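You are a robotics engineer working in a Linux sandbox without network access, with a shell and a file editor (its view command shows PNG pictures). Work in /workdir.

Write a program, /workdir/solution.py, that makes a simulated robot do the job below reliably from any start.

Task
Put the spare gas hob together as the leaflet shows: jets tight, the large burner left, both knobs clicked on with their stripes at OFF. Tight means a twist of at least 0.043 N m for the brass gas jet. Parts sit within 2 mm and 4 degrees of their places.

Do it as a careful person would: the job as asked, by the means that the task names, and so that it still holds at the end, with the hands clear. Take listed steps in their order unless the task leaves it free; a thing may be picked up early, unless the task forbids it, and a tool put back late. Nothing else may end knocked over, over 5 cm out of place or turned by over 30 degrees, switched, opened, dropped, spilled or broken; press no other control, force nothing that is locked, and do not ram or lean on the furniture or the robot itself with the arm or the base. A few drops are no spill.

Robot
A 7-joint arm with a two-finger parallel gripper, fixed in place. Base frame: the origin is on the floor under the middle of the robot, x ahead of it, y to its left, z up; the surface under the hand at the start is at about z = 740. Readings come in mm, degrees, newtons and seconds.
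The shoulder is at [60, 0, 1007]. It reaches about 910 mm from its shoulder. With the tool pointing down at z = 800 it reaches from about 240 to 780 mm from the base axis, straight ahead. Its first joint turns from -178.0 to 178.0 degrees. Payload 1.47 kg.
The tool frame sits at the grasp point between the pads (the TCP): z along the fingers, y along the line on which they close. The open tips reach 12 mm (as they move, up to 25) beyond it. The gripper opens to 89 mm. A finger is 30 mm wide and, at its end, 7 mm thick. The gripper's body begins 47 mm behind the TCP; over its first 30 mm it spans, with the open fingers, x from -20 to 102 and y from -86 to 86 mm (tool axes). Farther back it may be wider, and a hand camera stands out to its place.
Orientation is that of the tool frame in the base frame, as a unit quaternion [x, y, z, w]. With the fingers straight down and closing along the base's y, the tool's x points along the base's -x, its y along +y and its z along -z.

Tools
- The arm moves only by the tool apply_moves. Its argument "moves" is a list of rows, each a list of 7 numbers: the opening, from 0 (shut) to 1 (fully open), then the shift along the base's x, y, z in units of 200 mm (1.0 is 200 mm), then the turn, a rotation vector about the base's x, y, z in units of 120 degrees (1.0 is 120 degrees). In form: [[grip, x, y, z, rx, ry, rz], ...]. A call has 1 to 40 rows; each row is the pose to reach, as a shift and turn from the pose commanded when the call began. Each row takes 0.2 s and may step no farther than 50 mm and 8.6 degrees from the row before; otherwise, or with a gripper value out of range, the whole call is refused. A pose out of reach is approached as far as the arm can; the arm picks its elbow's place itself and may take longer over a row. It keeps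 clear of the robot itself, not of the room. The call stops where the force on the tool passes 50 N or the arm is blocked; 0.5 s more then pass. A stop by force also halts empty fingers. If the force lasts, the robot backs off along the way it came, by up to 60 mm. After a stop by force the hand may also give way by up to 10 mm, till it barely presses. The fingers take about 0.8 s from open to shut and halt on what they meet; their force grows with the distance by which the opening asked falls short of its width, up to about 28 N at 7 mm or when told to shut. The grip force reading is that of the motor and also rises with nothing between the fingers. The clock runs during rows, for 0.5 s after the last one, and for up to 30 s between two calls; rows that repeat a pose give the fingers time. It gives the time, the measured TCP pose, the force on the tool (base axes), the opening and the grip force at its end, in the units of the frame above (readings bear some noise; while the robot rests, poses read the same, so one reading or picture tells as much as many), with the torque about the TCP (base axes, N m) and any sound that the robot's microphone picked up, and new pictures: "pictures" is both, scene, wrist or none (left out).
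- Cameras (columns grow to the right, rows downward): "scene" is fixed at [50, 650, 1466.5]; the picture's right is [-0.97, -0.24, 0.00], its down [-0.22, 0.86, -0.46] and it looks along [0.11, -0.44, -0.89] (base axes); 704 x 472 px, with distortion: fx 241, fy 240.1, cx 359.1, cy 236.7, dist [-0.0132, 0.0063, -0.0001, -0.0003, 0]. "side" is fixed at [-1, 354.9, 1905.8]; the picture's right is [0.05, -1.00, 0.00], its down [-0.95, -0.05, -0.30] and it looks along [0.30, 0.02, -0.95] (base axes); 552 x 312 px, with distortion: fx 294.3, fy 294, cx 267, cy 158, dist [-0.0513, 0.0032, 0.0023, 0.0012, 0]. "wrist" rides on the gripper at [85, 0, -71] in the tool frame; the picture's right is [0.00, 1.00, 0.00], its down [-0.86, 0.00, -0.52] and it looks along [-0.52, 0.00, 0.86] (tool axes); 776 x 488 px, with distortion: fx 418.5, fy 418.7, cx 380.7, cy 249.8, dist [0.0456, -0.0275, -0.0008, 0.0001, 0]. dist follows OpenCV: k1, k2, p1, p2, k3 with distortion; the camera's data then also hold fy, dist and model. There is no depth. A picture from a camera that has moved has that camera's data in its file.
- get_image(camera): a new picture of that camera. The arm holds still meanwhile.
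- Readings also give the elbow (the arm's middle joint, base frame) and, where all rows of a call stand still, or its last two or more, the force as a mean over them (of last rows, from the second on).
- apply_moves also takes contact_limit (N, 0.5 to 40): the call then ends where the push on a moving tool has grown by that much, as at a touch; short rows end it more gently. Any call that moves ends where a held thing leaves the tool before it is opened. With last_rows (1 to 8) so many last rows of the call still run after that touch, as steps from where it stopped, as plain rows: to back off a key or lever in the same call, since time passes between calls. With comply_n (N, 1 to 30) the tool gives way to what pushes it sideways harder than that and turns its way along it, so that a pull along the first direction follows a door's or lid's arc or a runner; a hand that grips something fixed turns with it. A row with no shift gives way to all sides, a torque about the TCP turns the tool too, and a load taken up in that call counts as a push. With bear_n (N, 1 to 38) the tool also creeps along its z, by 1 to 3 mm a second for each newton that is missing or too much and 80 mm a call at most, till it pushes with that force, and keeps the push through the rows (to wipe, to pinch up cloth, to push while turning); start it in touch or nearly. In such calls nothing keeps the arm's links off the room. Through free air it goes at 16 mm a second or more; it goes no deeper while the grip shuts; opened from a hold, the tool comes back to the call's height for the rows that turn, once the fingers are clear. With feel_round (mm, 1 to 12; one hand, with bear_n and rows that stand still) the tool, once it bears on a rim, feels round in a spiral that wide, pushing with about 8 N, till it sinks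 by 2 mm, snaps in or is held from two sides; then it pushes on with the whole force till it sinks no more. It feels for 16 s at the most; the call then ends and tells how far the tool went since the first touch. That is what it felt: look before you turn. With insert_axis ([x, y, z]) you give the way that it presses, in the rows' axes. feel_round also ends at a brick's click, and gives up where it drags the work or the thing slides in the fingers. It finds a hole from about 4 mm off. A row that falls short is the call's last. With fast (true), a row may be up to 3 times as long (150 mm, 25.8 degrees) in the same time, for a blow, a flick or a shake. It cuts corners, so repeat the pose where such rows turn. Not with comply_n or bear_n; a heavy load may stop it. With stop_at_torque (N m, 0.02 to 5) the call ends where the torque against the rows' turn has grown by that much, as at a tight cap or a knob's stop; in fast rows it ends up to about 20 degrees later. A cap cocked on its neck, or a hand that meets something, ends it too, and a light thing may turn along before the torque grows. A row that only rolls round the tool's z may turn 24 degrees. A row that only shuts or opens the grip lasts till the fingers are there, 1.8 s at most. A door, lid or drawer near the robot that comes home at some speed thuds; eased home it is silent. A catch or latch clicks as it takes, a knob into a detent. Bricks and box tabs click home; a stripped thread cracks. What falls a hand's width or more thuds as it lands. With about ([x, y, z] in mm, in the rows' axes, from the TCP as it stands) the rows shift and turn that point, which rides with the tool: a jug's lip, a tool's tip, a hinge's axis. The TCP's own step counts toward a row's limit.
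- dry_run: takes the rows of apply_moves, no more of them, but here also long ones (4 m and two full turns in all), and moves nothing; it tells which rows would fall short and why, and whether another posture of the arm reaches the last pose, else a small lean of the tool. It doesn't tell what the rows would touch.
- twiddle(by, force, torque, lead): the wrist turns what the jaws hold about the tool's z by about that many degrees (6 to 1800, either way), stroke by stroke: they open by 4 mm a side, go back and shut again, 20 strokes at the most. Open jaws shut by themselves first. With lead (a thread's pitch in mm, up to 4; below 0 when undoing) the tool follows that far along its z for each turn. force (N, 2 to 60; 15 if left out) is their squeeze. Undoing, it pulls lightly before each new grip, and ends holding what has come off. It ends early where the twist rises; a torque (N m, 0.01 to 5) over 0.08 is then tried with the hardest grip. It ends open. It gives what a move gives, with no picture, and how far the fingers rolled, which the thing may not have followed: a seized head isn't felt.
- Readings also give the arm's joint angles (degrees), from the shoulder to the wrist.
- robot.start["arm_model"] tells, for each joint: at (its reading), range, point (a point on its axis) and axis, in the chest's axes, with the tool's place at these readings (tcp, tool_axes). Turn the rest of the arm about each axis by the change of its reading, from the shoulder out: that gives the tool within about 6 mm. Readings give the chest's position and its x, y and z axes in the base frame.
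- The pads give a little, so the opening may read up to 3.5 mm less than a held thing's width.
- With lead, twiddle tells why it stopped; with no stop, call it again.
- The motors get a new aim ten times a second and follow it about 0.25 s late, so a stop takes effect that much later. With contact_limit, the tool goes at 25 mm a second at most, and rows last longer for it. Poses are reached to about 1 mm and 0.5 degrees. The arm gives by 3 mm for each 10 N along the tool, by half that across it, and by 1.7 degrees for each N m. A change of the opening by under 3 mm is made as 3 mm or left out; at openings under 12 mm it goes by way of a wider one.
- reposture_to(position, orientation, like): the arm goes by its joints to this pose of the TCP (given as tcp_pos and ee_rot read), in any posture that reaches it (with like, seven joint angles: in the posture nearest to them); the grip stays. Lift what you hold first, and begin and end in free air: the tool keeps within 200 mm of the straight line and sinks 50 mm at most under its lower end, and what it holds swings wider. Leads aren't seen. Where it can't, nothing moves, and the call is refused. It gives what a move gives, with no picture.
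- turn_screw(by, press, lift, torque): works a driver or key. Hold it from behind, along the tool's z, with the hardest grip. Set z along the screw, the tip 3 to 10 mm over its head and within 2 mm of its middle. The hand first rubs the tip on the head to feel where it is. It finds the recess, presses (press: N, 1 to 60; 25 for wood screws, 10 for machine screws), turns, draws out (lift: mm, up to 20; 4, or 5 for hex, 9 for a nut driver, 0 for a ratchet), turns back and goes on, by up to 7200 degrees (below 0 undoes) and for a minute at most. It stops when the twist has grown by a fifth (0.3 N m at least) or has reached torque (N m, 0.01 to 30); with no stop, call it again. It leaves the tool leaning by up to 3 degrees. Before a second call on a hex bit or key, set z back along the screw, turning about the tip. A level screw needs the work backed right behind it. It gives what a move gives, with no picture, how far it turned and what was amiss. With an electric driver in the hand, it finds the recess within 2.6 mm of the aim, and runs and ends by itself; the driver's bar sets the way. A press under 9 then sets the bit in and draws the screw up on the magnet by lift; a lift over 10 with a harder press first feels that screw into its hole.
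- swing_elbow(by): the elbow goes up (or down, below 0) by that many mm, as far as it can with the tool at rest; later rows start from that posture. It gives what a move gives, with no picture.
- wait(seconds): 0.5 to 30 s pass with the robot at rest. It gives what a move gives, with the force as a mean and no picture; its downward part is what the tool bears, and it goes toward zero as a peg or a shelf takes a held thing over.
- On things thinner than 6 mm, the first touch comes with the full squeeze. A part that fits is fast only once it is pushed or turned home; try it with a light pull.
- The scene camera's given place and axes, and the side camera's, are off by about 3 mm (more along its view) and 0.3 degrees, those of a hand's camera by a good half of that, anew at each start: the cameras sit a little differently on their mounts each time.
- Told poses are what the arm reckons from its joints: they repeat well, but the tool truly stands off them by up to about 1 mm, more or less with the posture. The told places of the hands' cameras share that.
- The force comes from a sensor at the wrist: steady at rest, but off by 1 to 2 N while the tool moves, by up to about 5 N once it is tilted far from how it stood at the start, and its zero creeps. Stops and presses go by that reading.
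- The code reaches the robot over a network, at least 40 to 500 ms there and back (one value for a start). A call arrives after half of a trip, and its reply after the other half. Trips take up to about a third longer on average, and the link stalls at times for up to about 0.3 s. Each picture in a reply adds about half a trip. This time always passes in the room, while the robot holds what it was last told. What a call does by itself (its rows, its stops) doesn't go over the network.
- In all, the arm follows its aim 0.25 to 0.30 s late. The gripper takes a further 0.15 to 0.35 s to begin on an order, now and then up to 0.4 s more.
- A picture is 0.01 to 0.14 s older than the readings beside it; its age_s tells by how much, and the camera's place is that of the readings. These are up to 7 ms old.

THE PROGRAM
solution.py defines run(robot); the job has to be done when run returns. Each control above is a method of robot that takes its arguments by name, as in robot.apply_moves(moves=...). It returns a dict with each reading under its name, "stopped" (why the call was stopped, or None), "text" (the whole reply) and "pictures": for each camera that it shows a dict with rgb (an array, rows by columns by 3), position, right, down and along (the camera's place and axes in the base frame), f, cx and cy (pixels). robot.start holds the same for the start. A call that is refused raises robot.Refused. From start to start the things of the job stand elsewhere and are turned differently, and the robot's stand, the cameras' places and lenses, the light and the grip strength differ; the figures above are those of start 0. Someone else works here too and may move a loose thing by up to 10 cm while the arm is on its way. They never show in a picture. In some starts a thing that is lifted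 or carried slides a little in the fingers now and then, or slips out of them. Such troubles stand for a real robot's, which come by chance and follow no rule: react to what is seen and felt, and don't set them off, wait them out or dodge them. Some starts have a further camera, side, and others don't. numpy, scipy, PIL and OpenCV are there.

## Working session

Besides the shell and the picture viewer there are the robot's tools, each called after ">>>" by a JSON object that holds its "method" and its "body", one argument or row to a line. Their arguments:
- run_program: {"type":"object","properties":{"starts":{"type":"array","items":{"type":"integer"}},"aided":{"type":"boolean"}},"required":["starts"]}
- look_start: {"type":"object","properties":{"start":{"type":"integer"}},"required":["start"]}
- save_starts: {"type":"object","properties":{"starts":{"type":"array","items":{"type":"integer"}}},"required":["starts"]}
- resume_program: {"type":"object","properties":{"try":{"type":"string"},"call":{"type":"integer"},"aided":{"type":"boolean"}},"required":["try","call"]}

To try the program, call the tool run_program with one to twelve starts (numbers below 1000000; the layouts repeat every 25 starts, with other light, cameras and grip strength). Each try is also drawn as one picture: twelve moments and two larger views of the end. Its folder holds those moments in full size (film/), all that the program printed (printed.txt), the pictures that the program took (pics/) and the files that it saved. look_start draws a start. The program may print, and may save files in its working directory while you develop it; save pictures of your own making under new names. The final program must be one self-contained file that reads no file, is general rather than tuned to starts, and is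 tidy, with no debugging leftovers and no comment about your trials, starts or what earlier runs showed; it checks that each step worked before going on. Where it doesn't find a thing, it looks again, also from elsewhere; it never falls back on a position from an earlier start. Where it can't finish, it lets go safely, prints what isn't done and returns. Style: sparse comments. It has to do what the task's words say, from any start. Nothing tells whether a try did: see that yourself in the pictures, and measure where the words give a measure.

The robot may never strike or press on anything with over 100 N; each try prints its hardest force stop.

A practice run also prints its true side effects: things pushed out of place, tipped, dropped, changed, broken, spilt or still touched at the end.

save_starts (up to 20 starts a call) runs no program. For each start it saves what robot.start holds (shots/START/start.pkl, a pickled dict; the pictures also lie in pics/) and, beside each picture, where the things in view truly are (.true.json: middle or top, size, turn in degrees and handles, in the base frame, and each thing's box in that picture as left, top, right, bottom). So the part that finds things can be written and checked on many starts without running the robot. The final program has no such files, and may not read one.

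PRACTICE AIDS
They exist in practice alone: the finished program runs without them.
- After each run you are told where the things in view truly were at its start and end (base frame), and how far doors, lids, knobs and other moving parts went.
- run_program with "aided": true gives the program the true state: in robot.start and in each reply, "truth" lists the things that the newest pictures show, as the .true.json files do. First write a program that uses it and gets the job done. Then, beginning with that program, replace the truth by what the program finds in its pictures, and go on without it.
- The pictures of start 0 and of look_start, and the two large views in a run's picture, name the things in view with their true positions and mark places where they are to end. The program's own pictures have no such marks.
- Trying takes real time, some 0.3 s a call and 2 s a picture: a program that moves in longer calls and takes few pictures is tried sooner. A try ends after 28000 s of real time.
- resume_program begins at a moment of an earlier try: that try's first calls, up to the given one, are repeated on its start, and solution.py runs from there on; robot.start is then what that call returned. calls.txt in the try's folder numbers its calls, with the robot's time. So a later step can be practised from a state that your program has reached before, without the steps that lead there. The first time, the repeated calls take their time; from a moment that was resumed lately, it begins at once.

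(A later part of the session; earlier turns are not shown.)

```bash
cd /workdir && cat src/f_job.py
```

```text
LEFT, RIGHT = -1, 1
STEPS = ([(part, side) for part in (JET, TUBE, RING) for side in (LEFT, RIGHT)]
         + [(LARGE_CROWN, LEFT), (SMALL_CROWN, RIGHT), (LARGE_CAP, LEFT), (SMALL_CAP, RIGHT)]
         + [(part, side) for part in (SUPPORT, KNOB) for side in (LEFT, RIGHT)])
SURVEY = ((-430, -10), (-400, -220), (-140, -230), (140, -230), (400, -220), (430, -10))
REST = vec(0, -105, 0)

# Per kind of part: height of the finger tips over its foot, room for each open finger,
# how high over its seat it may first touch, and the least score in a close picture.
Handling = namedtuple('Handling', 'tips room entry score')
HANDLING = {'jet': Handling(5, 5, 7, .4), 'tube': Handling(8, 5, 19, .4), 'ring': Handling(5.5, 5.5, 27, .6),
            'crown': Handling(3, 6, 10, .4), 'cap': Handling(7, 6, 8, .7), 'support': Handling(44, 7, 10, .6),
            'knob': Handling(14, 6, 11, .4)}


def handling(part):
    return HANDLING[part.name.split()[-1]]


def is_upright(pose):
    return pose.R[2, 2] > .9


def level_of(p):
    return TABLE if p[2] < HOB_TOP - 15 else HOB_TOP


def hand_points(opening):
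    """The corners of the fingers, the body and the camera in the tool frame."""
    fingers = [(x, side * (opening / 2 + y), tip(opening) - back) for x in (-15, 0, 15) for side in (-1, 1)
               for y, back in ((0, 0), (7, 0), (10, 20), (15, 32), (20, 42), (26, 51), (33, 60))]
    body = [(x, y, -47) for x in np.linspace(-20, 105, 8) for y in np.linspace(-1, 1, 9) * (86 if x < 30 else 40)]
    return np.array(fingers + body)


def gripping(point, R, width):
    """The hand's pose that has point between its finger tips, near their lower corner if the hand leans."""
    back = 11 * np.clip((R[:, 0] @ UP) / .4, -1, 1)
    return Pose(point + UP * (15 - abs(back)) * abs(R[2, 0]) - R @ vec(-back, 0, tip(width)), R)


class Job:
    def __init__(self, robot):
        self.robot, self.arm = robot, Arm(robot)
        self.fix, self.hob, self.held, self.origin = np.zeros(6), None, None, None
        self.surveyed, self.visited, self.fitted, self.leads = [], [], [], []
        self.setbacks = 0

    # Places

    def on_hob(self, place):
        return self.hob.p + self.hob.R @ place

    def in_hob_frame(self, p):
        return (p - self.hob.p) @ self.hob.R

    @property
    def back(self):
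        return bearing(self.hob.R[:, 1])

    def place_of(self, part, side):
        p = self.on_hob(vec(side * BURNER_X, SPINDLE_Y if part is KNOB else 0, part.seat))
        return Pose(p, Rz(self.back))

    def over_hob(self, p, margin=0.):
        q, (x0, x1, y0, y1) = self.in_hob_frame(p), HOB_BODY
        return (q[..., 0] > x0 - margin) & (q[..., 0] < x1 + margin) & (q[..., 1] > y0 - margin) & (q[..., 1] < y1 + margin)

    @property
    def headroom(self):
        """The height above which nothing stands on the table or the hob."""
        return HOB_TOP + max([11] + [part.seat + part.height for part, _ in self.fitted])

    def intrusion(self, hand, opening):
        """How deep the hand would reach into the hob, the fitted supports, the leaflet or past the table's ends."""
        q = self.in_hob_frame(hand_points(opening) @ hand.R.T + hand.p)
        x0, x1, y0, y1 = HOB_BODY
        blocks = [(x0 - 2, x1 + 2, y0 - 2, y1 + 2, .3)]
        blocks += [(side * BURNER_X - 79, side * BURNER_X + 79, -79, 79, 59) for part, side in self.fitted if part is SUPPORT]
        x, y, z = q.T
        depths = [np.min([x - b[0], b[1] - x, y - b[2], b[3] - y, b[4] - z], 0) for b in blocks]
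        depths += [np.minimum(300 - abs(x), y - 150 - .35 * z), abs(x) - 660]
        return max(0., np.max(depths))

    # Looking

    def snap(self):
        picture = self.robot.get_image(camera='wrist')['pictures']['wrist']
        return View(picture, self.arm.measured, self.arm.width, self.fix)

    def viewpoint(self, target, distance, twist=0., pitch=25):
        """A pose within reach from which the camera looks at target, from as straight above as it can."""
        side = 1 if self.in_hob_frame(target)[0] > 0 else -1
        for extra, lean, swing in product((0, 40, 90), range(pitch, 60, 5), (0, 30, -30, 60, -60, 90)):
            R = tool(azimuth(target) + twist + side * swing, lean)
            p = target - R @ (GAZE * (distance + extra) + CAMERA)
            pose = Pose(at_height(p, max(p[2], 822)), R)
            if within_reach(pose, 12) and self.intrusion(pose, 89) == 0:
                return pose
        raise OutOfSight('the hand finds no place to look from')

    def look_at(self, target, distance, twist=0., pitch=25, opening=89):
        pose = self.viewpoint(target, distance, twist, pitch)
        self.arm.rise(self.headroom + 42)
        self.arm.opening = opening
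        self.arm.travel(pose, self.headroom + 42, empty=True)
        return self.snap()

    def find_hob(self, afresh=False):
        pictures = {} if afresh else self.robot.start['pictures']
        views = [View(picture, self.arm.measured if name == 'wrist' else None) for name, picture in pictures.items()]
        for direction in (None, 0, -25, 25, -50, 50):
            if direction is not None:
                self.arm.rise(950)
                self.arm.unfold(direction)
                self.arm.go(SHOULDER + Rz(direction) @ vec(400, 0, 100), tool(direction, 45))
                views = [self.snap()]
            guess = guess_hob(views) if views else None
            if guess is not None:
                self.hob = guess
                self.arm.unfold(azimuth(guess.p))
                if self.locate_hob():
                    return
        raise GaveUp('the hob is not to be found')

    def locate_hob(self):
        """Finds the hob afresh by its words, from higher up if need be."""
        for distance, twist in ((250, 0), (330, 0), (330, 50), (330, -50)):
            view = self.look_at(self.on_hob(vec(20, -100, 0)), distance, twist)
            rough = search_words(view, self.hob)
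            sightings = read_words(view, rough) if rough else []
            if len(sightings) >= 2 and np.ptp([place[0] for _, place, _ in sightings]) > 100:
                self.hob = fit_hob(sightings, rough)[0]
                return True
        return False

    def calibrate(self):
        """Views of the words from several sides tell how the hand camera really sits."""
        for extra in (0, 25, 50):
            views = [self.look_at(self.on_hob(vec(20, -103, 0)), distance + extra, twist, pitch) for twist, pitch, distance in
                     ((0, 25, 190), (80, 25, 230), (80, 0, 210), (0, 0, 180), (-80, 0, 210), (-80, 25, 230))]
            self.survey()
            readings = [read_words(view, self.hob) for view in views + self.surveyed]
            sightings = sum(readings, [])
            if sum(map(bool, readings[:len(views)])) >= 5 and len(sightings) >= 10:
                hob, fix, misses = fit_hob(sightings, self.hob, self.fix)
                if np.percentile(misses, 80) < 1.5:
                    self.hob, self.fix = hob, fix
                    return
            self.watch_hob()

    def hob_unmoved(self, view):
        misses = [norm(view.project(self.on_hob(place)) - pixel) * norm(self.on_hob(place) - view.eye) / view.data['f']
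                  for _, place, pixel in read_words(view, self.hob)]
        return bool(misses) and np.median(misses) < 3

    def track_hob(self, view):
        """Refines the hob's pose from a picture; False if that does not show the hob in its place."""
        sightings = read_words(view, self.hob)
        if len(sightings) < 2 or np.ptp([place[0] for _, place, _ in sightings]) < 100:
            return self.hob_unmoved(view)
        hob, _, misses = fit_hob(sightings, self.hob)
        if misses.max() > 1.5:
            return False
        share, swing = .25 if norm(hob.p - self.hob.p) < 3 else 1, rotvec(hob.R @ self.hob.R.T)
        self.hob = Pose(self.hob.p + share * (hob.p - self.hob.p), turn(share * swing) @ self.hob.R)
        return True

    def watch_hob(self, place=vec(20, -90, 0), twist=0):
        """A picture of the hob's top, after which the hob's pose is sure."""
        view = self.look_at(self.on_hob(place), 240, twist, opening=3)
        if self.track_hob(view):
            return view
        if not self.locate_hob():
            self.find_hob(afresh=True)
        return self.look_at(self.on_hob(place), 240, twist, opening=3)

    def survey(self, shift=0.):
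        places = [vec(x + shift * np.sign(x), y + shift, TABLE - HOB_TOP) for x, y in SURVEY]
        self.surveyed, self.visited = [self.look_at(self.on_hob(place), 350) for place in places], []

    def is_loose(self, part, p, view):
        """Whether a part that seems to stand at p can be a loose one."""
        x, y, _ = self.in_hob_frame(p)
        if level_of(p) == TABLE:
            hidden = self.over_hob(p + (view.eye - p) * (HOB_TOP - TABLE - part.face) / (view.eye[2] - TABLE))
            return (not hidden and not self.over_hob(p, 4) and not (170 < x < 215 and 10 < y < 60)
                    and abs(x) < 680 and -380 < y < (160 if abs(x) < 280 else 300))
        taken = [self.place_of(kind, side).p for kind, side in self.fitted if kind.name == part.name]
        return self.over_hob(p) and all(norm((other - p)[:2]) > 15 for other in taken)

    def sightings(self, view, part, half, levels):
        """Loose parts of a kind in a picture, as (score, pose)."""
        found = []
        for level in levels:
            centre = view.eye + view.axes[2] * (level - view.eye[2]) / view.axes[2][2]
            if level > TABLE and not self.over_hob(centre, 40):
                continue
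            crowns = [pose.p for kind in (LARGE_CROWN, SMALL_CROWN) if part is JET or part is TUBE
                      for score, pose in spot(view, kind, centre, half) if score > .4]
            found += [(score, pose) for score, pose in spot(view, part, centre, half)
                      if self.is_loose(part, pose.p, view) and all(norm((p - pose.p)[:2]) > 38 for p in crowns)]
        return found

    def examine(self, part, p):
        """Looks closely round p. Returns the part's exact pose and the picture, or None."""
        levels = (TABLE, HOB_TOP, HOB_TOP + part.seat) if part.seat > 5 else (TABLE, HOB_TOP)
        for attempt in range(4):
            distance = {'pan support': 255, 'drip ring': 205}.get(part.name, 185 if level_of(p) == TABLE else 160 + part.seat)
            try:
                view = self.look_at(at_height(p, level_of(p)), distance, twist=35 * (attempt // 2))
            except OutOfSight:
                return None
            found = [(score, pose) for score, pose in self.sightings(view, part, 180, levels) if score > handling(part).score]
            if not found:
                return None
            pose = max(found, key=lambda f: f[0] - norm((f[1].p - p)[:2]) / 100)[1]
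            if norm((pose.p - p)[:2]) < 30:
                exact = measure(view, part, pose)
                if exact is not None:
                    return exact, view
            p = pose.p
        return None

    def ranked_leads(self, part, side):
        """Places not yet visited where the survey shows something like the part, the likeliest first."""
        shape = KNOB_FROM_AFAR if part is KNOB else part
        ranked = [(min(score, .8) + .1 * np.tanh(side * self.in_hob_frame(pose.p)[0] / 200) - .3 * (pose.p[2] > TABLE), pose.p)
                  for view in self.surveyed for score, pose in self.sightings(view, shape, 320, (TABLE, HOB_TOP))
                  if score > .75 * handling(part).score]
        leads = []
        for _, p in sorted(ranked, key=lambda r: -r[0]):
            if all(norm(p - other) > 25 for other in leads + [other for kind, other in self.visited if kind is part]):
                leads.append(p)
        return leads[:6]

    def find(self, part, side):
        """The pose of a loose part of this kind, and a close picture of it."""
        leads, self.leads = self.leads, []
        for search in range(5):
            if search > 1:
                self.survey(shift=(0, 50, -40)[search - 2])
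                self.surveyed.append(self.look_at(self.on_hob(vec(0, -30, 0)), 300))
            for p in self.ranked_leads(part, side) if search else leads:
                self.visited.append((part, p))
                found = self.examine(part, p)
                if found:
                    return found
        raise GaveUp(f'the {part.name} is not to be found')

    # Gripping

    def clutter(self, view, hand, width, opening, level):
        """How much that is not bare table lies where the open fingers come down."""
        if level > TABLE + 20:
            return 0.
        x, y = np.meshgrid(np.linspace(-20, 20, 11), np.linspace(width / 2 + 4, opening / 2 + 24, 10))
        weight = np.tile(ramp(y, opening / 2 + 26, opening / 2 + 8), (2, 1))
        R = Rz(heading_of(hand.R))
        foot = at_height(hand.p + hand.R[:, 2] * tip(opening), level + 10)
        points = foot + np.tile(x, (2, 1))[..., None] * R[:, 0] + np.vstack([y, -y])[..., None] * R[:, 1]
        rgb, seen = view.sample(view.project(points))
        return float(((1 - materials(rgb)['red']) * seen * weight).sum() / weight.sum())

    def grasps(self, part, pose):
        """Ways to grip a part as (cost, hand pose)."""
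        foot, radial, tips = pose.p, azimuth(pose.p), handling(part).tips
        for pitch in (0, 10, 20, 30, 38):
            if part is JET and not is_upright(pose):
                middle = pose.p + pose.R[:, 2] * 9
                for heading in (bearing(pose.R[:, 2]), bearing(-pose.R[:, 2])):
                    for roll, shift in ((0, 0), (0, 8), (0, -8), (15, 0), (-15, 0), (28, 0), (-28, 0)):
                        hand = gripping(middle - UP * (5.8 - abs(roll) / 5) + along(heading) * shift, tool(heading, pitch), 14)
                        tilt = turn(along(heading) * roll)
                        yield (pitch + abs(roll) + abs(shift) + abs(wrap(heading - radial)) / 20,
                               Pose(middle + tilt @ (hand.p - middle), tilt @ hand.R))
            elif part is KNOB or part is SUPPORT:
                for swing in (0, 180) if part is KNOB else (0, 90, 180, 270):
                    heading = bearing(pose.R[:, 0]) + swing
                    point = foot + UP * tips - along(heading) * (42 if part is SUPPORT else 0)
                    cost = swing / 3 if part is KNOB else abs(wrap(heading - radial)) / 6
                    yield 6 * pitch + cost, gripping(point, tool(heading, pitch), part.width)
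            else:
                for swing in range(-135, 136, 15):
                    R = tool(radial + swing, pitch)
                    for offset in (-54.5, 54.5) if part is RING else (0,):
                        cost = pitch * (5 if part is RING or part is JET else 1) + abs(swing) / 15
                        yield cost, gripping(foot + UP * tips + R[:, 1] * offset, R, part.width)

    def choose_grasp(self, part, pose, view):
        opening = part.width + 2 * handling(part).room
< truncated lines 294-304 >
...close[int(self.setbacks) % len(close)]

    def still_there(self, view, part, pose):
        if part is JET:
            middle = pose.p + pose.R[:, 2] * 9
            seen = brass_middle(view, middle, 8)
            return seen is not None and norm(seen - middle) < (7 if abs(pose.R[2, 2]) > .9 else 4.5)
        now, share = fit_outline(view, part.outline, pose, on_level(part))
        return share > .4 and norm(now.p - pose.p) < 3

    def grip(self, part, pose, hand):
        arm = self.arm
        self.leads = [at_height(pose.p, level_of(pose.p))]
        self.visited += [(kind, self.leads[0]) for kind, _ in STEPS]
        arm.rise(self.headroom + 42)
        arm.opening = part.width + 2 * handling(part).room
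        above = Pose(hand.p + UP * (part.height - handling(part).tips + 14), hand.R)
        arm.travel(above, max(above.p[2], self.headroom + 42), empty=True)
        if not self.still_there(self.snap(), part, pose):
            raise Trouble(f'the {part.name} is no longer where it was')
        if arm.lower(hand.p[2], limit=3, step=2.5):
            if arm.p[2] > hand.p[2] + 2.5:
                raise Trouble(f'the fingers met something beside the {part.name}')
            arm.go(arm.p + UP * 1.1)
        arm.grip(0)
        if not max(part.width - 3, 1) < arm.width < part.width + 2.5:
            raise Trouble(f'the fingers did not get the {part.name}')
        inside = arm.R.T @ (pose.p - arm.p)
        if is_upright(pose):
            inside[1] = np.sign(inside[1]) * 54 if part is RING else 0
        self.held, self.origin = Held(part, inside, arm.R.T @ pose.R), Pose(arm.p, arm.R)

    def has_part(self):
        return self.held is not None and self.arm.width > max(self.held.part.width - 3, 1)

    def is_fast(self):
        """A light pull on the gripped part; a loose one comes up with it."""
        arm, start = self.arm, self.arm.p
        if not arm.go(start + UP * 12, step=1.5, contact_limit=9 if self.held.part is SUPPORT else 4):
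            return False
        arm.go(start)
        return True

    def holding_at(self, p, R):
        """The hand's pose that puts the held part's foot at p."""
        return Pose(p - R @ self.held.p, R)

    def carry(self, hand, least=0.):
        """Brings the hand over this pose, with the held part clear of everything."""
        height = max(self.holding_at(UP * (self.headroom + 20), hand.R).p[2], least)
        self.arm.travel(Pose(at_height(hand.p, height), hand.R), height)
        if not self.has_part():
            raise Trouble(f'the {self.held.part.name} is no longer in the fingers')

    def carry_to_hob(self, hand):
        """As carry, but makes sure that the hob is still there. Returns a picture from over the pose."""
        self.carry(hand)
        view = self.snap()
        if self.setbacks >= 3 or self.hob_unmoved(view):
            return view
        for x in (20, -30):
            self.carry(Pose(self.on_hob(vec(x, -125, 0)), self.turned(self.back - heading_of(self.arm.R))), 880)
            if self.hob_unmoved(self.snap()):
                self.carry(hand)
                return self.snap()
        self.put_down(self.origin)
        raise Trouble('the hob is not to be seen in its place')

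    def let_go(self):
        foot = self.arm.p + self.arm.R @ self.held.p
        self.leads = [at_height(foot, level_of(foot))]
        self.arm.grip(min(self.arm.width + 9, 89))
        self.held = None

    def put_down(self, hand):
        """Lowers the held part onto a level place, where the hand will be at about this pose."""
        arm = self.arm
        self.carry(hand)
        arm.go(at_height(arm.p, min(arm.p[2], hand.p[2] + 20)))
        if not arm.lower(hand.p[2] - 8, step=2):
            arm.lower(self.holding_at(UP * (TABLE - 8), arm.R).p[2], step=2)
        self.let_go()

    def rest_on_hob(self, swing, lift=0.):
        """Puts the held part on the free place between the spindles; lift: its foot's height there."""
        hand = self.holding_at(self.on_hob(REST + UP * lift), self.turned(swing))
        self.carry_to_hob(hand)
        self.put_down(hand)

    def turned(self, swing):
        return Rz(swing) @ self.arm.R

    # Getting a part ready

    def lay_jet(self, pose, view):
        """Lays a jet on the hob with its bore to the left, where the hand has room to lie low."""
        self.grip(JET, pose, self.choose_grasp(JET, pose, view))
        heading = heading_of(self.arm.R) + self.back + 90 - bearing(-pose.R[:, 2])
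        middle = self.held.p + self.held.R[:, 2] * 9
        self.held = Held(JET, middle * (1, 0, 1), self.held.R)
        hand = self.holding_at(self.on_hob(REST + UP * 7), tool(heading))
        self.carry_to_hob(hand)
        self.put_down(hand)

    def tip_jet(self, pose):
        """Stands a lying jet up on its bore, or lays one down that stands on its nozzle."""
        arm, middle = self.arm, pose.p + pose.R[:, 2] * 9
        self.leads = [at_height(middle, HOB_TOP)]
        if abs(pose.R[2, 2]) < .5:
            heading, pitches, heights = bearing(-pose.R[:, 2]), (70, -20), (7, 9)
            R = tool(heading, 70)
            hand = Pose(at_height(middle, HOB_TOP + 1) - along(heading) * 3 - R @ vec(-15, 0, 24.9), R)
        else:
            heading, pitches, heights = self.back + 90, (-20, 70), (9, 7)
            R = tool(heading, -20)
            hand = Pose(at_height(middle, HOB_TOP + 12) + along(heading) * 6 - R @ vec(-15, 0, 24.9), R)
        arm.opening = 26
        arm.travel(Pose(hand.p + UP * 22, R), hand.p[2] + 45)
        if not self.still_there(self.snap(), JET, pose):
            raise Trouble('the jet is no longer where it was')
        if arm.lower(hand.p[2] - 3 * (pitches[0] > 0)):
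            arm.go(arm.p + UP * 1.1)
        arm.grip(0)
        if not 11 < arm.width < 16:
            raise Trouble('the fingers did not get the jet')
        self.held, self.origin = Held(JET, arm.R.T @ (middle - arm.p) * (1, 0, 1), np.eye(3)), Pose(arm.p, arm.R)
        arm.go(arm.p + UP * 25)
        R = tool(heading, pitches[1])
        arm.go(*self.holding_at(at_height(middle, HOB_TOP + 32), R))
        arm.go(*self.holding_at(at_height(middle, HOB_TOP + heights[1] + 5), R))
        arm.lower(arm.p[2] - 10)
        arm.grip(26)
        self.held = None
        arm.go(arm.p + UP * 40)

    def draw_near(self):
        """Slides the gripped support along the hob's side till an upright hand reaches it."""
        arm = self.arm
        upright, way = tool(heading_of(arm.R)), -self.hob.R[:, 1]
        start = arm.p + arm.R[:, 2] * 25 + UP * 25
        distance = next((d for d in range(30, 160, 10) if within_reach(Pose(start + way * d + UP * 90, upright), 15)), 160)
        arm.go(arm.p + UP * 1.5)
        arm.go(arm.p + way * distance, step=5, contact_limit=12)
        self.let_go()

    # Fitting

    def in_hand(self, view):
        """Where the held part now seems to sit in the hand, supposing it at the same height."""
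        held, (p, R) = self.held, view.hand
        ahead, across = along(heading_of(R)), R[:, 1]
        give = np.array([[*ahead * 5, 0, 0, 0], [*across, 0, 0, 0], [0, 0, 0, *across * 3]])
        pose, share = fit_outline(view, held.part.outline, Pose(p + R @ held.p, R @ held.R), give)
        return Held(held.part, R.T @ (pose.p - p), R.T @ pose.R), share

    def aim(self, part, side):
        """The hand's pose that puts the held part in its place."""
        place = self.place_of(part, side)
        if part is KNOB or part is SUPPORT:
            return self.holding_at(place.p, self.turned(self.back - heading_of(self.arm.R)))
        poses = [self.holding_at(place.p, self.turned(azimuth(place.p) + twist - heading_of(self.arm.R)))
                 for twist in (0, 30, -30, 60, -60)]
        return next((pose for pose in poses if within_reach(pose, 12)), poses[0])

    def lower_home(self, part, z):
        """Lowers the held part to its seat, feeling for the way in where it catches. Returns how far short it is."""
        arm = self.arm
        arm.go(at_height(arm.p, z + handling(part).entry + 3))
        arm.lower(z - 2)
        for reach in (2, 3.5):
            if arm.p[2] < z + (4.5 if part is JET else 3.5 if part is KNOB else 3):
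                break
            arm.send([Pose(arm.p, arm.R)] * 3, bear_n=4, feel_round=reach, insert_axis=[0, 0, -1])
            arm.lower(z - 2)
        return arm.p[2] - z

    def start_thread(self):
        for _ in range(2):
            self.arm.send([Pose(self.arm.p, Rz(-12 * k) @ self.arm.R) for k in range(1, 6)], bear_n=3)
        if not self.is_fast():
            raise Trouble('the jet has not caught its thread')

    def tighten(self):
        arm = self.arm
        arm.grip(22)
        self.held = None
        arm.go(arm.p, self.turned(azimuth(arm.p) - heading_of(arm.R)))
        for _ in range(4):
            arm.adopt(self.robot.twiddle(by=1200, force=15, torque=.07, lead=1.))
            if 'rose to the torque' in arm.reply['text']:
                break
            if arm.reply['stopped']:
                raise Trouble(arm.reply['stopped'])
        arm.opening = arm.width
        rest = self.robot.wait(seconds=.5)['moment'][2]
        arm.grip(0)
        twist = 0.
        for _ in range(12):
            arm.send([Pose(arm.p, Rz(-2.5) @ arm.R)] * 2)
            twist = arm.reply['moment'][2] - rest
            if twist > .065:
                break
        arm.grip(22)
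        if twist <= .065:
            raise Trouble('the jet is not tight')

    def click_on(self):
        for force in (14, 24, 33, 40):
            self.arm.lower(self.arm.p[2] - 30, limit=force, step=1)
            if 'snap' in self.arm.reply['text'] or 'click' in self.arm.reply['text']:
                break
        else:
            if not self.is_fast():
                raise Trouble('the knob did not click on')
        self.let_go()

    def has_slid(self, first, view):
        before, was = self.in_hand(first)
        now, share = self.in_hand(view)
        return share < .55 * was or abs(now.p[0] - before.p[0]) > 2.5

    def put_in_place(self, part, side, first):
        hand = self.aim(part, side)
        if self.has_slid(first, self.carry_to_hob(hand)) and self.setbacks < 5:
            raise Trouble(f'the {part.name} has slid in the fingers')
        self.leads = [at_height(self.place_of(part, side).p, HOB_TOP)]
        short = self.lower_home(part, hand.p[2])
        if short > (4.5 if part is JET else 3.5 if part is KNOB else 7 if part is SUPPORT else 3):
            raise Trouble(f'the {part.name} does not go down on its seat')
        if part is JET:
            self.start_thread()
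            self.tighten()
        elif part is KNOB:
            self.click_on()
        else:
            self.let_go()

    def sits_right(self, part, side):
        for twist in (0, 40):
            view = self.watch_hob(vec(side * 40, -110 if part is KNOB else -80, 0), twist)
            place = self.place_of(part, side)
            pose, share = fit_outline(view, part.outline, place, on_level(part))
            if share > .4 and norm(pose.p - place.p) < 3 and norm(rotvec(pose.R @ place.R.T)) < 4:
                return True
        return False

    def recover(self):
        """Leaves the hand empty and in free air, and the hob's pose sure."""
        arm = self.arm
        if self.has_part():
            if self.over_hob(arm.p) and self.is_fast():
                self.let_go()
            elif self.held.part is RING or self.held.part is SUPPORT or not self.over_hob(arm.p):
                self.put_down(self.origin)
            else:
                self.put_down(self.holding_at(self.on_hob(REST), arm.R))
        elif self.held:
            below = arm.p + arm.R @ self.held.p
            self.leads, self.held = [at_height(below, HOB_TOP if self.over_hob(below) else TABLE)], None
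        elif arm.opening == 0:
            arm.grip(min(arm.width + 9, 89))
        arm.rise(self.headroom + 42)

    def advance(self, part, side):
        """Takes the part one stage on; True once it is fitted."""
        pose, view = self.find(part, side)
        if part is JET and not is_upright(pose):
            at_rest = norm((pose.p - self.on_hob(REST))[:2]) < 35
            if at_rest and (pose.R[2, 2] < -.9 or pose.R[:, 2] @ self.hob.R[:, 0] > .9):
                self.tip_jet(pose)
            elif pose.R[2, 2] < -.9:
                self.grip(JET, Pose(pose.p - UP * 18, np.eye(3)), self.choose_grasp(JET, Pose(pose.p - UP * 18, np.eye(3)), view))
                self.rest_on_hob(0)
            else:
                self.lay_jet(pose, view)
            return False
        if part is not JET and part is not KNOB and norm(pose.p - self.place_of(part, side).p) < 3:
            return True
        hand = self.choose_grasp(part, pose, view)
        self.grip(part, pose, hand)
        first = self.snap()
        if part is SUPPORT and hand.R[2, 0] > .1 and level_of(pose.p) == TABLE:
            self.draw_near()
            return False
        if level_of(pose.p) > TABLE and norm(pose.p - self.on_hob(REST)) > 40 and self.is_fast():
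            if part is JET:
                self.tighten()
            else:
                self.let_go()
        elif part is KNOB and self.held.R[0, 0] < 0:
            self.rest_on_hob(self.back + 90 - heading_of(hand.R))
            return False
        else:
            self.put_in_place(part, side, first)
        if not self.sits_right(part, side):
            raise Trouble(f'the {part.name} does not sit right')
        return True

    def fit(self, part, side):
        self.leads, self.setbacks, troubled = [], 0, False
        while self.setbacks < 9:
            try:
                if troubled:
                    self.recover()
                    self.watch_hob()
                    troubled = False
                if self.advance(part, side):
                    return
                self.setbacks += .25
            except Trouble as trouble:
                print(f'{trouble}; trying again')
                self.setbacks, troubled = self.setbacks + 1, True
        raise GaveUp(f'the {part.name} would not go on')

    def run(self):
        self.find_hob()
        self.calibrate()
        for part, side in STEPS:
            self.fit(part, side)
            self.fitted.append((part, side))

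    def withdraw(self):
        for _ in range(3):
            try:
                if self.hob is not None:
                    self.recover()
                self.arm.rise(950)
                return
            except (Trouble, self.robot.Refused) as trouble:
                print(trouble)


def run(robot):
    job = Job(robot)
    try:
        job.run()
    except (Trouble, GaveUp, robot.Refused) as trouble:
        print(trouble)
    job.withdraw()
    for part, side in STEPS:
        if (part, side) not in job.fitted:
            print(f"Not done: the {'left' if side == LEFT else 'right'} {part.name}")
```

```bash
cd /workdir && sed -n 290,306p src/f_job.py; cat src/a_geom.py src/b_arm.py src/c_vision.py
```

```text
                        yield cost, gripping(foot + UP * tips + R[:, 1] * offset, R, part.width)

    def choose_grasp(self, part, pose, view):
        opening = part.width + 2 * handling(part).room
        ranked = []
        for cost, hand in self.grasps(part, pose):
            if within_reach(hand) and within_reach(Pose(at_height(hand.p, self.headroom + 45), hand.R), 0):
                cost += 30 * self.intrusion(hand, opening)
                cost += 150 * self.clutter(view, hand, part.width, opening, level_of(pose.p)) * (part is not SUPPORT and part is not KNOB)
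                ranked.append((cost, hand))
        if not ranked:
            raise Trouble(f'the {part.name} is out of reach')
        ranked.sort(key=lambda r: r[0])
        close = [hand for cost, hand in ranked if cost < ranked[0][0] + 12]
        return close[int(self.setbacks) % len(close)]

    def still_there(self, view, part, pose):
"""Puts the spare gas hob together as its leaflet shows. Units: mm, degrees, newtons."""
from collections import namedtuple
from itertools import product

import cv2
import numpy as np
from scipy.optimize import least_squares
from scipy.spatial.transform import Rotation

TABLE, HOB_TOP = 740., 790.
SHOULDER = np.array([60., 0, 1007])
UP = np.array([0, 0, 1.])
FLAT = np.array([1., 1, 0])
CAMERA = np.array([85., 0, -71])
GAZE = np.array([-.518, 0, .8555])

# Hob frame: origin on its top midway between the studs, x to the right, y to the back.
BURNER_X, SPINDLE_Y = 88., -118.
HOB_BODY = (-178, 178, -151, 89)
WORDS = (((-88.7, -88.5, .7), 20), ((87.2, -88.5, .7), 20), ((-39.8, -117.9, .7), 36), ((134.5, -118.1, .7), 36))

Pose = namedtuple('Pose', 'p R')
Held = namedtuple('Held', 'part p R')


class Trouble(Exception):
    """A step did not work and may be tried again."""


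class OutOfSight(Trouble):
    """The hand camera cannot be brought to look at a place."""


class GaveUp(Exception):
    """The job cannot go on."""


def vec(*v):
    return np.array(v, float)


def turn(v):
    return Rotation.from_rotvec(v, degrees=True).as_matrix()


def rotvec(R):
    return Rotation.from_matrix(R).as_rotvec(degrees=True)


def Rz(a):
    return turn([0, 0, a])


def wrap(a):
    return (a + 180) % 360 - 180


def norm(v):
    return np.linalg.norm(v, axis=-1)


def ramp(x, lo, hi):
    return np.clip((x - lo) / (hi - lo), 0, 1)


def along(a):
    return Rz(a)[:, 0]


def bearing(v):
    return np.degrees(np.arctan2(v[1], v[0]))


def azimuth(p):
    return bearing(p - SHOULDER)


def at_height(p, z):
    return vec(p[0], p[1], z)


def tool(heading, pitch=0.):
    """Hand with its camera side toward heading, the fingers swung that way by pitch."""
    return Rz(heading) @ turn([0, -pitch, 0]) @ np.diag([1., -1, -1])


def heading_of(R):
    return bearing(-R[:, 1]) - 90


def tip(width):
    """How far the finger tips reach beyond the TCP."""
    return np.interp(width, [0, 13, 25, 36, 53, 71, 89], [24.1, 24.9, 24.9, 24.3, 22.2, 18.4, 12])


def slack(p, R):
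    """How much farther the arm could stretch at this pose."""
    d = p - R[:, 2] * 246.8 - SHOULDER
    a = d @ R[:, 2]
    return 648 - np.hypot(a, norm(d - a * R[:, 2]) - 76)


def within_reach(pose, spare=6):
    twist = wrap(heading_of(pose.R) - azimuth(pose.p))
    return spare < slack(*pose) < 440 and abs(twist) < 160


class Arm:
    """Keeps the pose last commanded, since the rows of each call count from it."""

    def __init__(self, robot):
        self.robot = robot
        self.opening = robot.start['width']
        self.adopt(robot.start)

    @property
    def measured(self):
        return Pose(np.array(self.reply['tcp_pos']), Rotation.from_quat(self.reply['ee_rot']).as_matrix())

    @property
    def width(self):
        return self.reply['width']

    def adopt(self, reply):
        self.reply = reply
        self.p, self.R = self.measured
        self.readings = 1

    def send(self, poses, **options):
        """Runs the rows; True if they ended at the touch or twist that was asked for."""
        rows = [[min(self.opening / 89, 1.), *map(float, (p - self.p) / 200), *map(float, rotvec(R @ self.R.T) / 120)]
                for p, R in poses]
        start, reply = self.p, self.robot.apply_moves(moves=rows, **options)
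        self.reply, (self.p, self.R) = reply, poses[-1]
        way, why = self.p - start, reply['stopped'] or ''
        touched = 'as much as was asked' in why
        if touched and 'contact_limit' in options:
            self.p = start + way * ((self.measured.p - start) @ way) / (way @ way)
        elif why or 'bear_n' in options or 'out of reach' in reply['text']:
            self.adopt(reply)
        elif norm(way) > 1:
            self.readings += 1
            share, now = max(.2, 1 / self.readings), self.measured
            self.p, self.R = self.p + share * (now.p - self.p), turn(share * rotvec(now.R @ self.R.T)) @ self.R
        if why and not touched and not ('feel_round' in options and self.width > 1):
            raise Trouble(why)
        return touched

    def go(self, p, R=None, step=45., **options):
        """Straight to p; the hand turns the way that keeps the wrist within its range."""
        R = self.R if R is None else R
        start, first, last = self.p, heading_of(self.R), heading_of(R)
        swing = wrap(azimuth(p) - azimuth(start)) + wrap(last - azimuth(p)) - wrap(first - azimuth(start))
        lean = Rz(-first) @ self.R
        tilt = rotvec(Rz(-last) @ R @ lean.T)
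        count = int(max(1, np.ceil(norm(p - start) / step), np.ceil(np.hypot(swing, norm(tilt)) / 8)))
        poses = [Pose(start + t * (p - start), Rz(first + t * swing) @ turn(t * tilt) @ lean)
                 for t in np.arange(1, count + 1) / count]
        size = 18 if abs(swing) > 100 else 40
        return any(self.send(poses[i:i + size], **options) for i in range(0, count, size))

    def lower(self, z, limit=2.5, step=1.5):
        return self.go(at_height(self.p, z), step=step, contact_limit=limit)

    def rise(self, z):
        if z > self.p[2] + 1:
            self.go(at_height(self.p, z))

    def grip(self, opening):
        self.opening = opening
        self.send([Pose(self.p, self.R)])

    def travel(self, pose, height, empty=False):
        """Up to height, across and down."""
        self.rise(min(height, self.p[2] + 40))
        self.rise(height)
        self.go(at_height(pose.p, max(height, pose.p[2])), pose.R)
        joints = self.reply['joint angles']
        if empty and abs(joints[2]) > 50:
            self.rise(height + 60)
            twist = wrap(heading_of(self.R) - azimuth(self.p))
            self.reposture(self.p, self.R, [azimuth(self.p), joints[1], 0, joints[3], 0, joints[5], -twist])
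        elif abs(joints[2]) > 25:
            self.adopt(self.robot.swing_elbow(by=250))
        if norm(self.p - pose.p) > 1.2:
            self.go(*pose)

    def reposture(self, p, R, like):
        try:
            self.adopt(self.robot.reposture_to(position=p.tolist(), orientation=Rotation.from_matrix(R).as_quat().tolist(),
                                               like=[float(angle) for angle in like]))
        except self.robot.Refused:
            self.go(p, R)

    def unfold(self, direction):
        """Elbow up and camera outward, well above everything."""
        self.reposture(SHOULDER + along(direction) * 400, tool(direction), [direction, 0, 0, 115, 0, 65, 0])


class View:
    """A picture with its camera. hand: the tool's pose and opening; fix: the camera's mounting error."""

    def __init__(self, picture, hand=None, width=89., fix=np.zeros(6)):
        self.data, self.hand = picture, hand
        self.rgb = cv2.GaussianBlur(np.asarray(picture['rgb'], np.float32), (0, 0), .6)
        self.free = np.ones(self.rgb.shape[:2], np.float32)
        self.mount(fix)
        for side in (-1, 1) if hand else ():
            corners = [(x, side * (width / 2 + y), tip(width) - back) for x in (-15.5, 15.5)
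                       for y, back in ((-.5, -.5), (8, -.5), (-.5, 65), (20, 42), (36, 65))]
            pixels = self.project(np.array(corners) @ hand.R.T + hand.p)
            cv2.fillConvexPoly(self.free, cv2.convexHull(pixels.round().astype(np.int32)), 0)

    def mount(self, fix):
        R = self.hand.R if self.hand else np.eye(3)
        self.eye = np.array(self.data['position']) + R @ fix[:3]
        self.axes = np.array([self.data[k] for k in ('right', 'down', 'along')]) @ turn(R @ fix[3:]).T

    def project(self, points):
        c, q = self.data, (np.asarray(points) - self.eye) @ self.axes.T
        depth = np.maximum(q[..., 2], 1e-3)
        x, y = q[..., 0] / depth, q[..., 1] / depth
        k1, k2, p1, p2, k3 = c.get('dist', np.zeros(5))
        r = x * x + y * y
        s = np.minimum(r, 1.3 * (c['cx'] ** 2 + c['cy'] ** 2) / c['f'] ** 2)
        g = 1 + k1 * s + k2 * s * s + k3 * s ** 3
        u = c['cx'] + c['f'] * (x * g + 2 * p1 * x * y + p2 * (s + 2 * x * x))
        v = c['cy'] + c.get('fy', c['f']) * (y * g + p1 * (s + 2 * y * y) + 2 * p2 * x * y)
        return np.clip(np.stack([u, v], -1), -3000, 3000)

    def sample(self, pixels):
        """Colours at a grid of pixels, and which of them are in plain sight."""
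        u = pixels.astype(np.float32)
        return (cv2.remap(self.rgb, u, None, cv2.INTER_LINEAR, borderMode=cv2.BORDER_REPLICATE),
                cv2.remap(self.free, u, None, cv2.INTER_LINEAR) > .99)

    def plan(self, centre, half, res, R=np.eye(3)):
        """The plane through centre as seen from straight above: colours, sight and points."""
        nx, ny = np.round(np.broadcast_to(half, 2) / res).astype(int)
        x, y = np.meshgrid(np.arange(-nx, nx + 1) * res, np.arange(-ny, ny + 1) * res)
        points = centre + x[..., None] * R[:, 0] + y[..., None] * R[:, 1]
        return *self.sample(self.project(points)), points


def materials(rgb):
    c = np.log(rgb + 6)
    warm, yellow, light = c[..., 0] - c[..., 1], c[..., 1] - c[..., 2], rgb.mean(-1)
    grey = ramp(warm, .34, .18) * ramp(yellow, .36, .22)
    return dict(red=ramp(warm - yellow, .12, .3), brass=ramp(yellow, .36, .56), grey=grey,
                gold=ramp(yellow, .5, .65), crown=np.maximum(ramp(yellow, .25, .45), ramp(light, 190, 230)),
                steel=grey * ramp(light, 35, 70), black=grey * ramp(light, 85, 50))


def blur(image, sigma):
    return cv2.GaussianBlur(np.float32(image), (0, 0), sigma)


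def convolve(image, kernel):
    return cv2.filter2D(np.float32(image), -1, np.float32(kernel), borderType=cv2.BORDER_CONSTANT)


def polar(radius):
    x, y = np.meshgrid(*[np.arange(-int(radius) - 2, int(radius) + 3.)] * 2)
    return np.hypot(x, y), np.arctan2(y, x)


def band_mean(image, seen, r0, r1):
    r = polar(r1)[0]
    band = (r >= r0) & (r <= r1)
    return convolve(image * seen, band) / np.maximum(convolve(seen, band), .6 * band.sum())


def circle_support(rgb, seen, radius):
    """For each point, how much of a circle round it runs along edges."""
    c = blur(np.log(rgb + 15), .8)
    gy, gx = np.gradient(c, axis=(0, 1))
    xx, yy, xy = (gx * gx).sum(-1), (gy * gy).sum(-1), (gx * gy).sum(-1)
    weight = seen / (xx + yy + .06 ** 2)
    r, a = polar(radius + 1)
    ring = ramp(abs(r - radius), 1.3, .3)
    total = convolve((xx - yy) * weight, ring * np.cos(2 * a)) + convolve(2 * xy * weight, ring * np.sin(2 * a))
    return np.maximum(total, 0) / np.maximum(convolve(seen, ring), .75 * ring.sum())


def peaks(score, gap, floor):
    top = (score == cv2.dilate(score, np.ones((gap, gap)))) & (score > floor)
    return sorted(zip(*np.nonzero(top)), key=lambda i: -score[i])
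```

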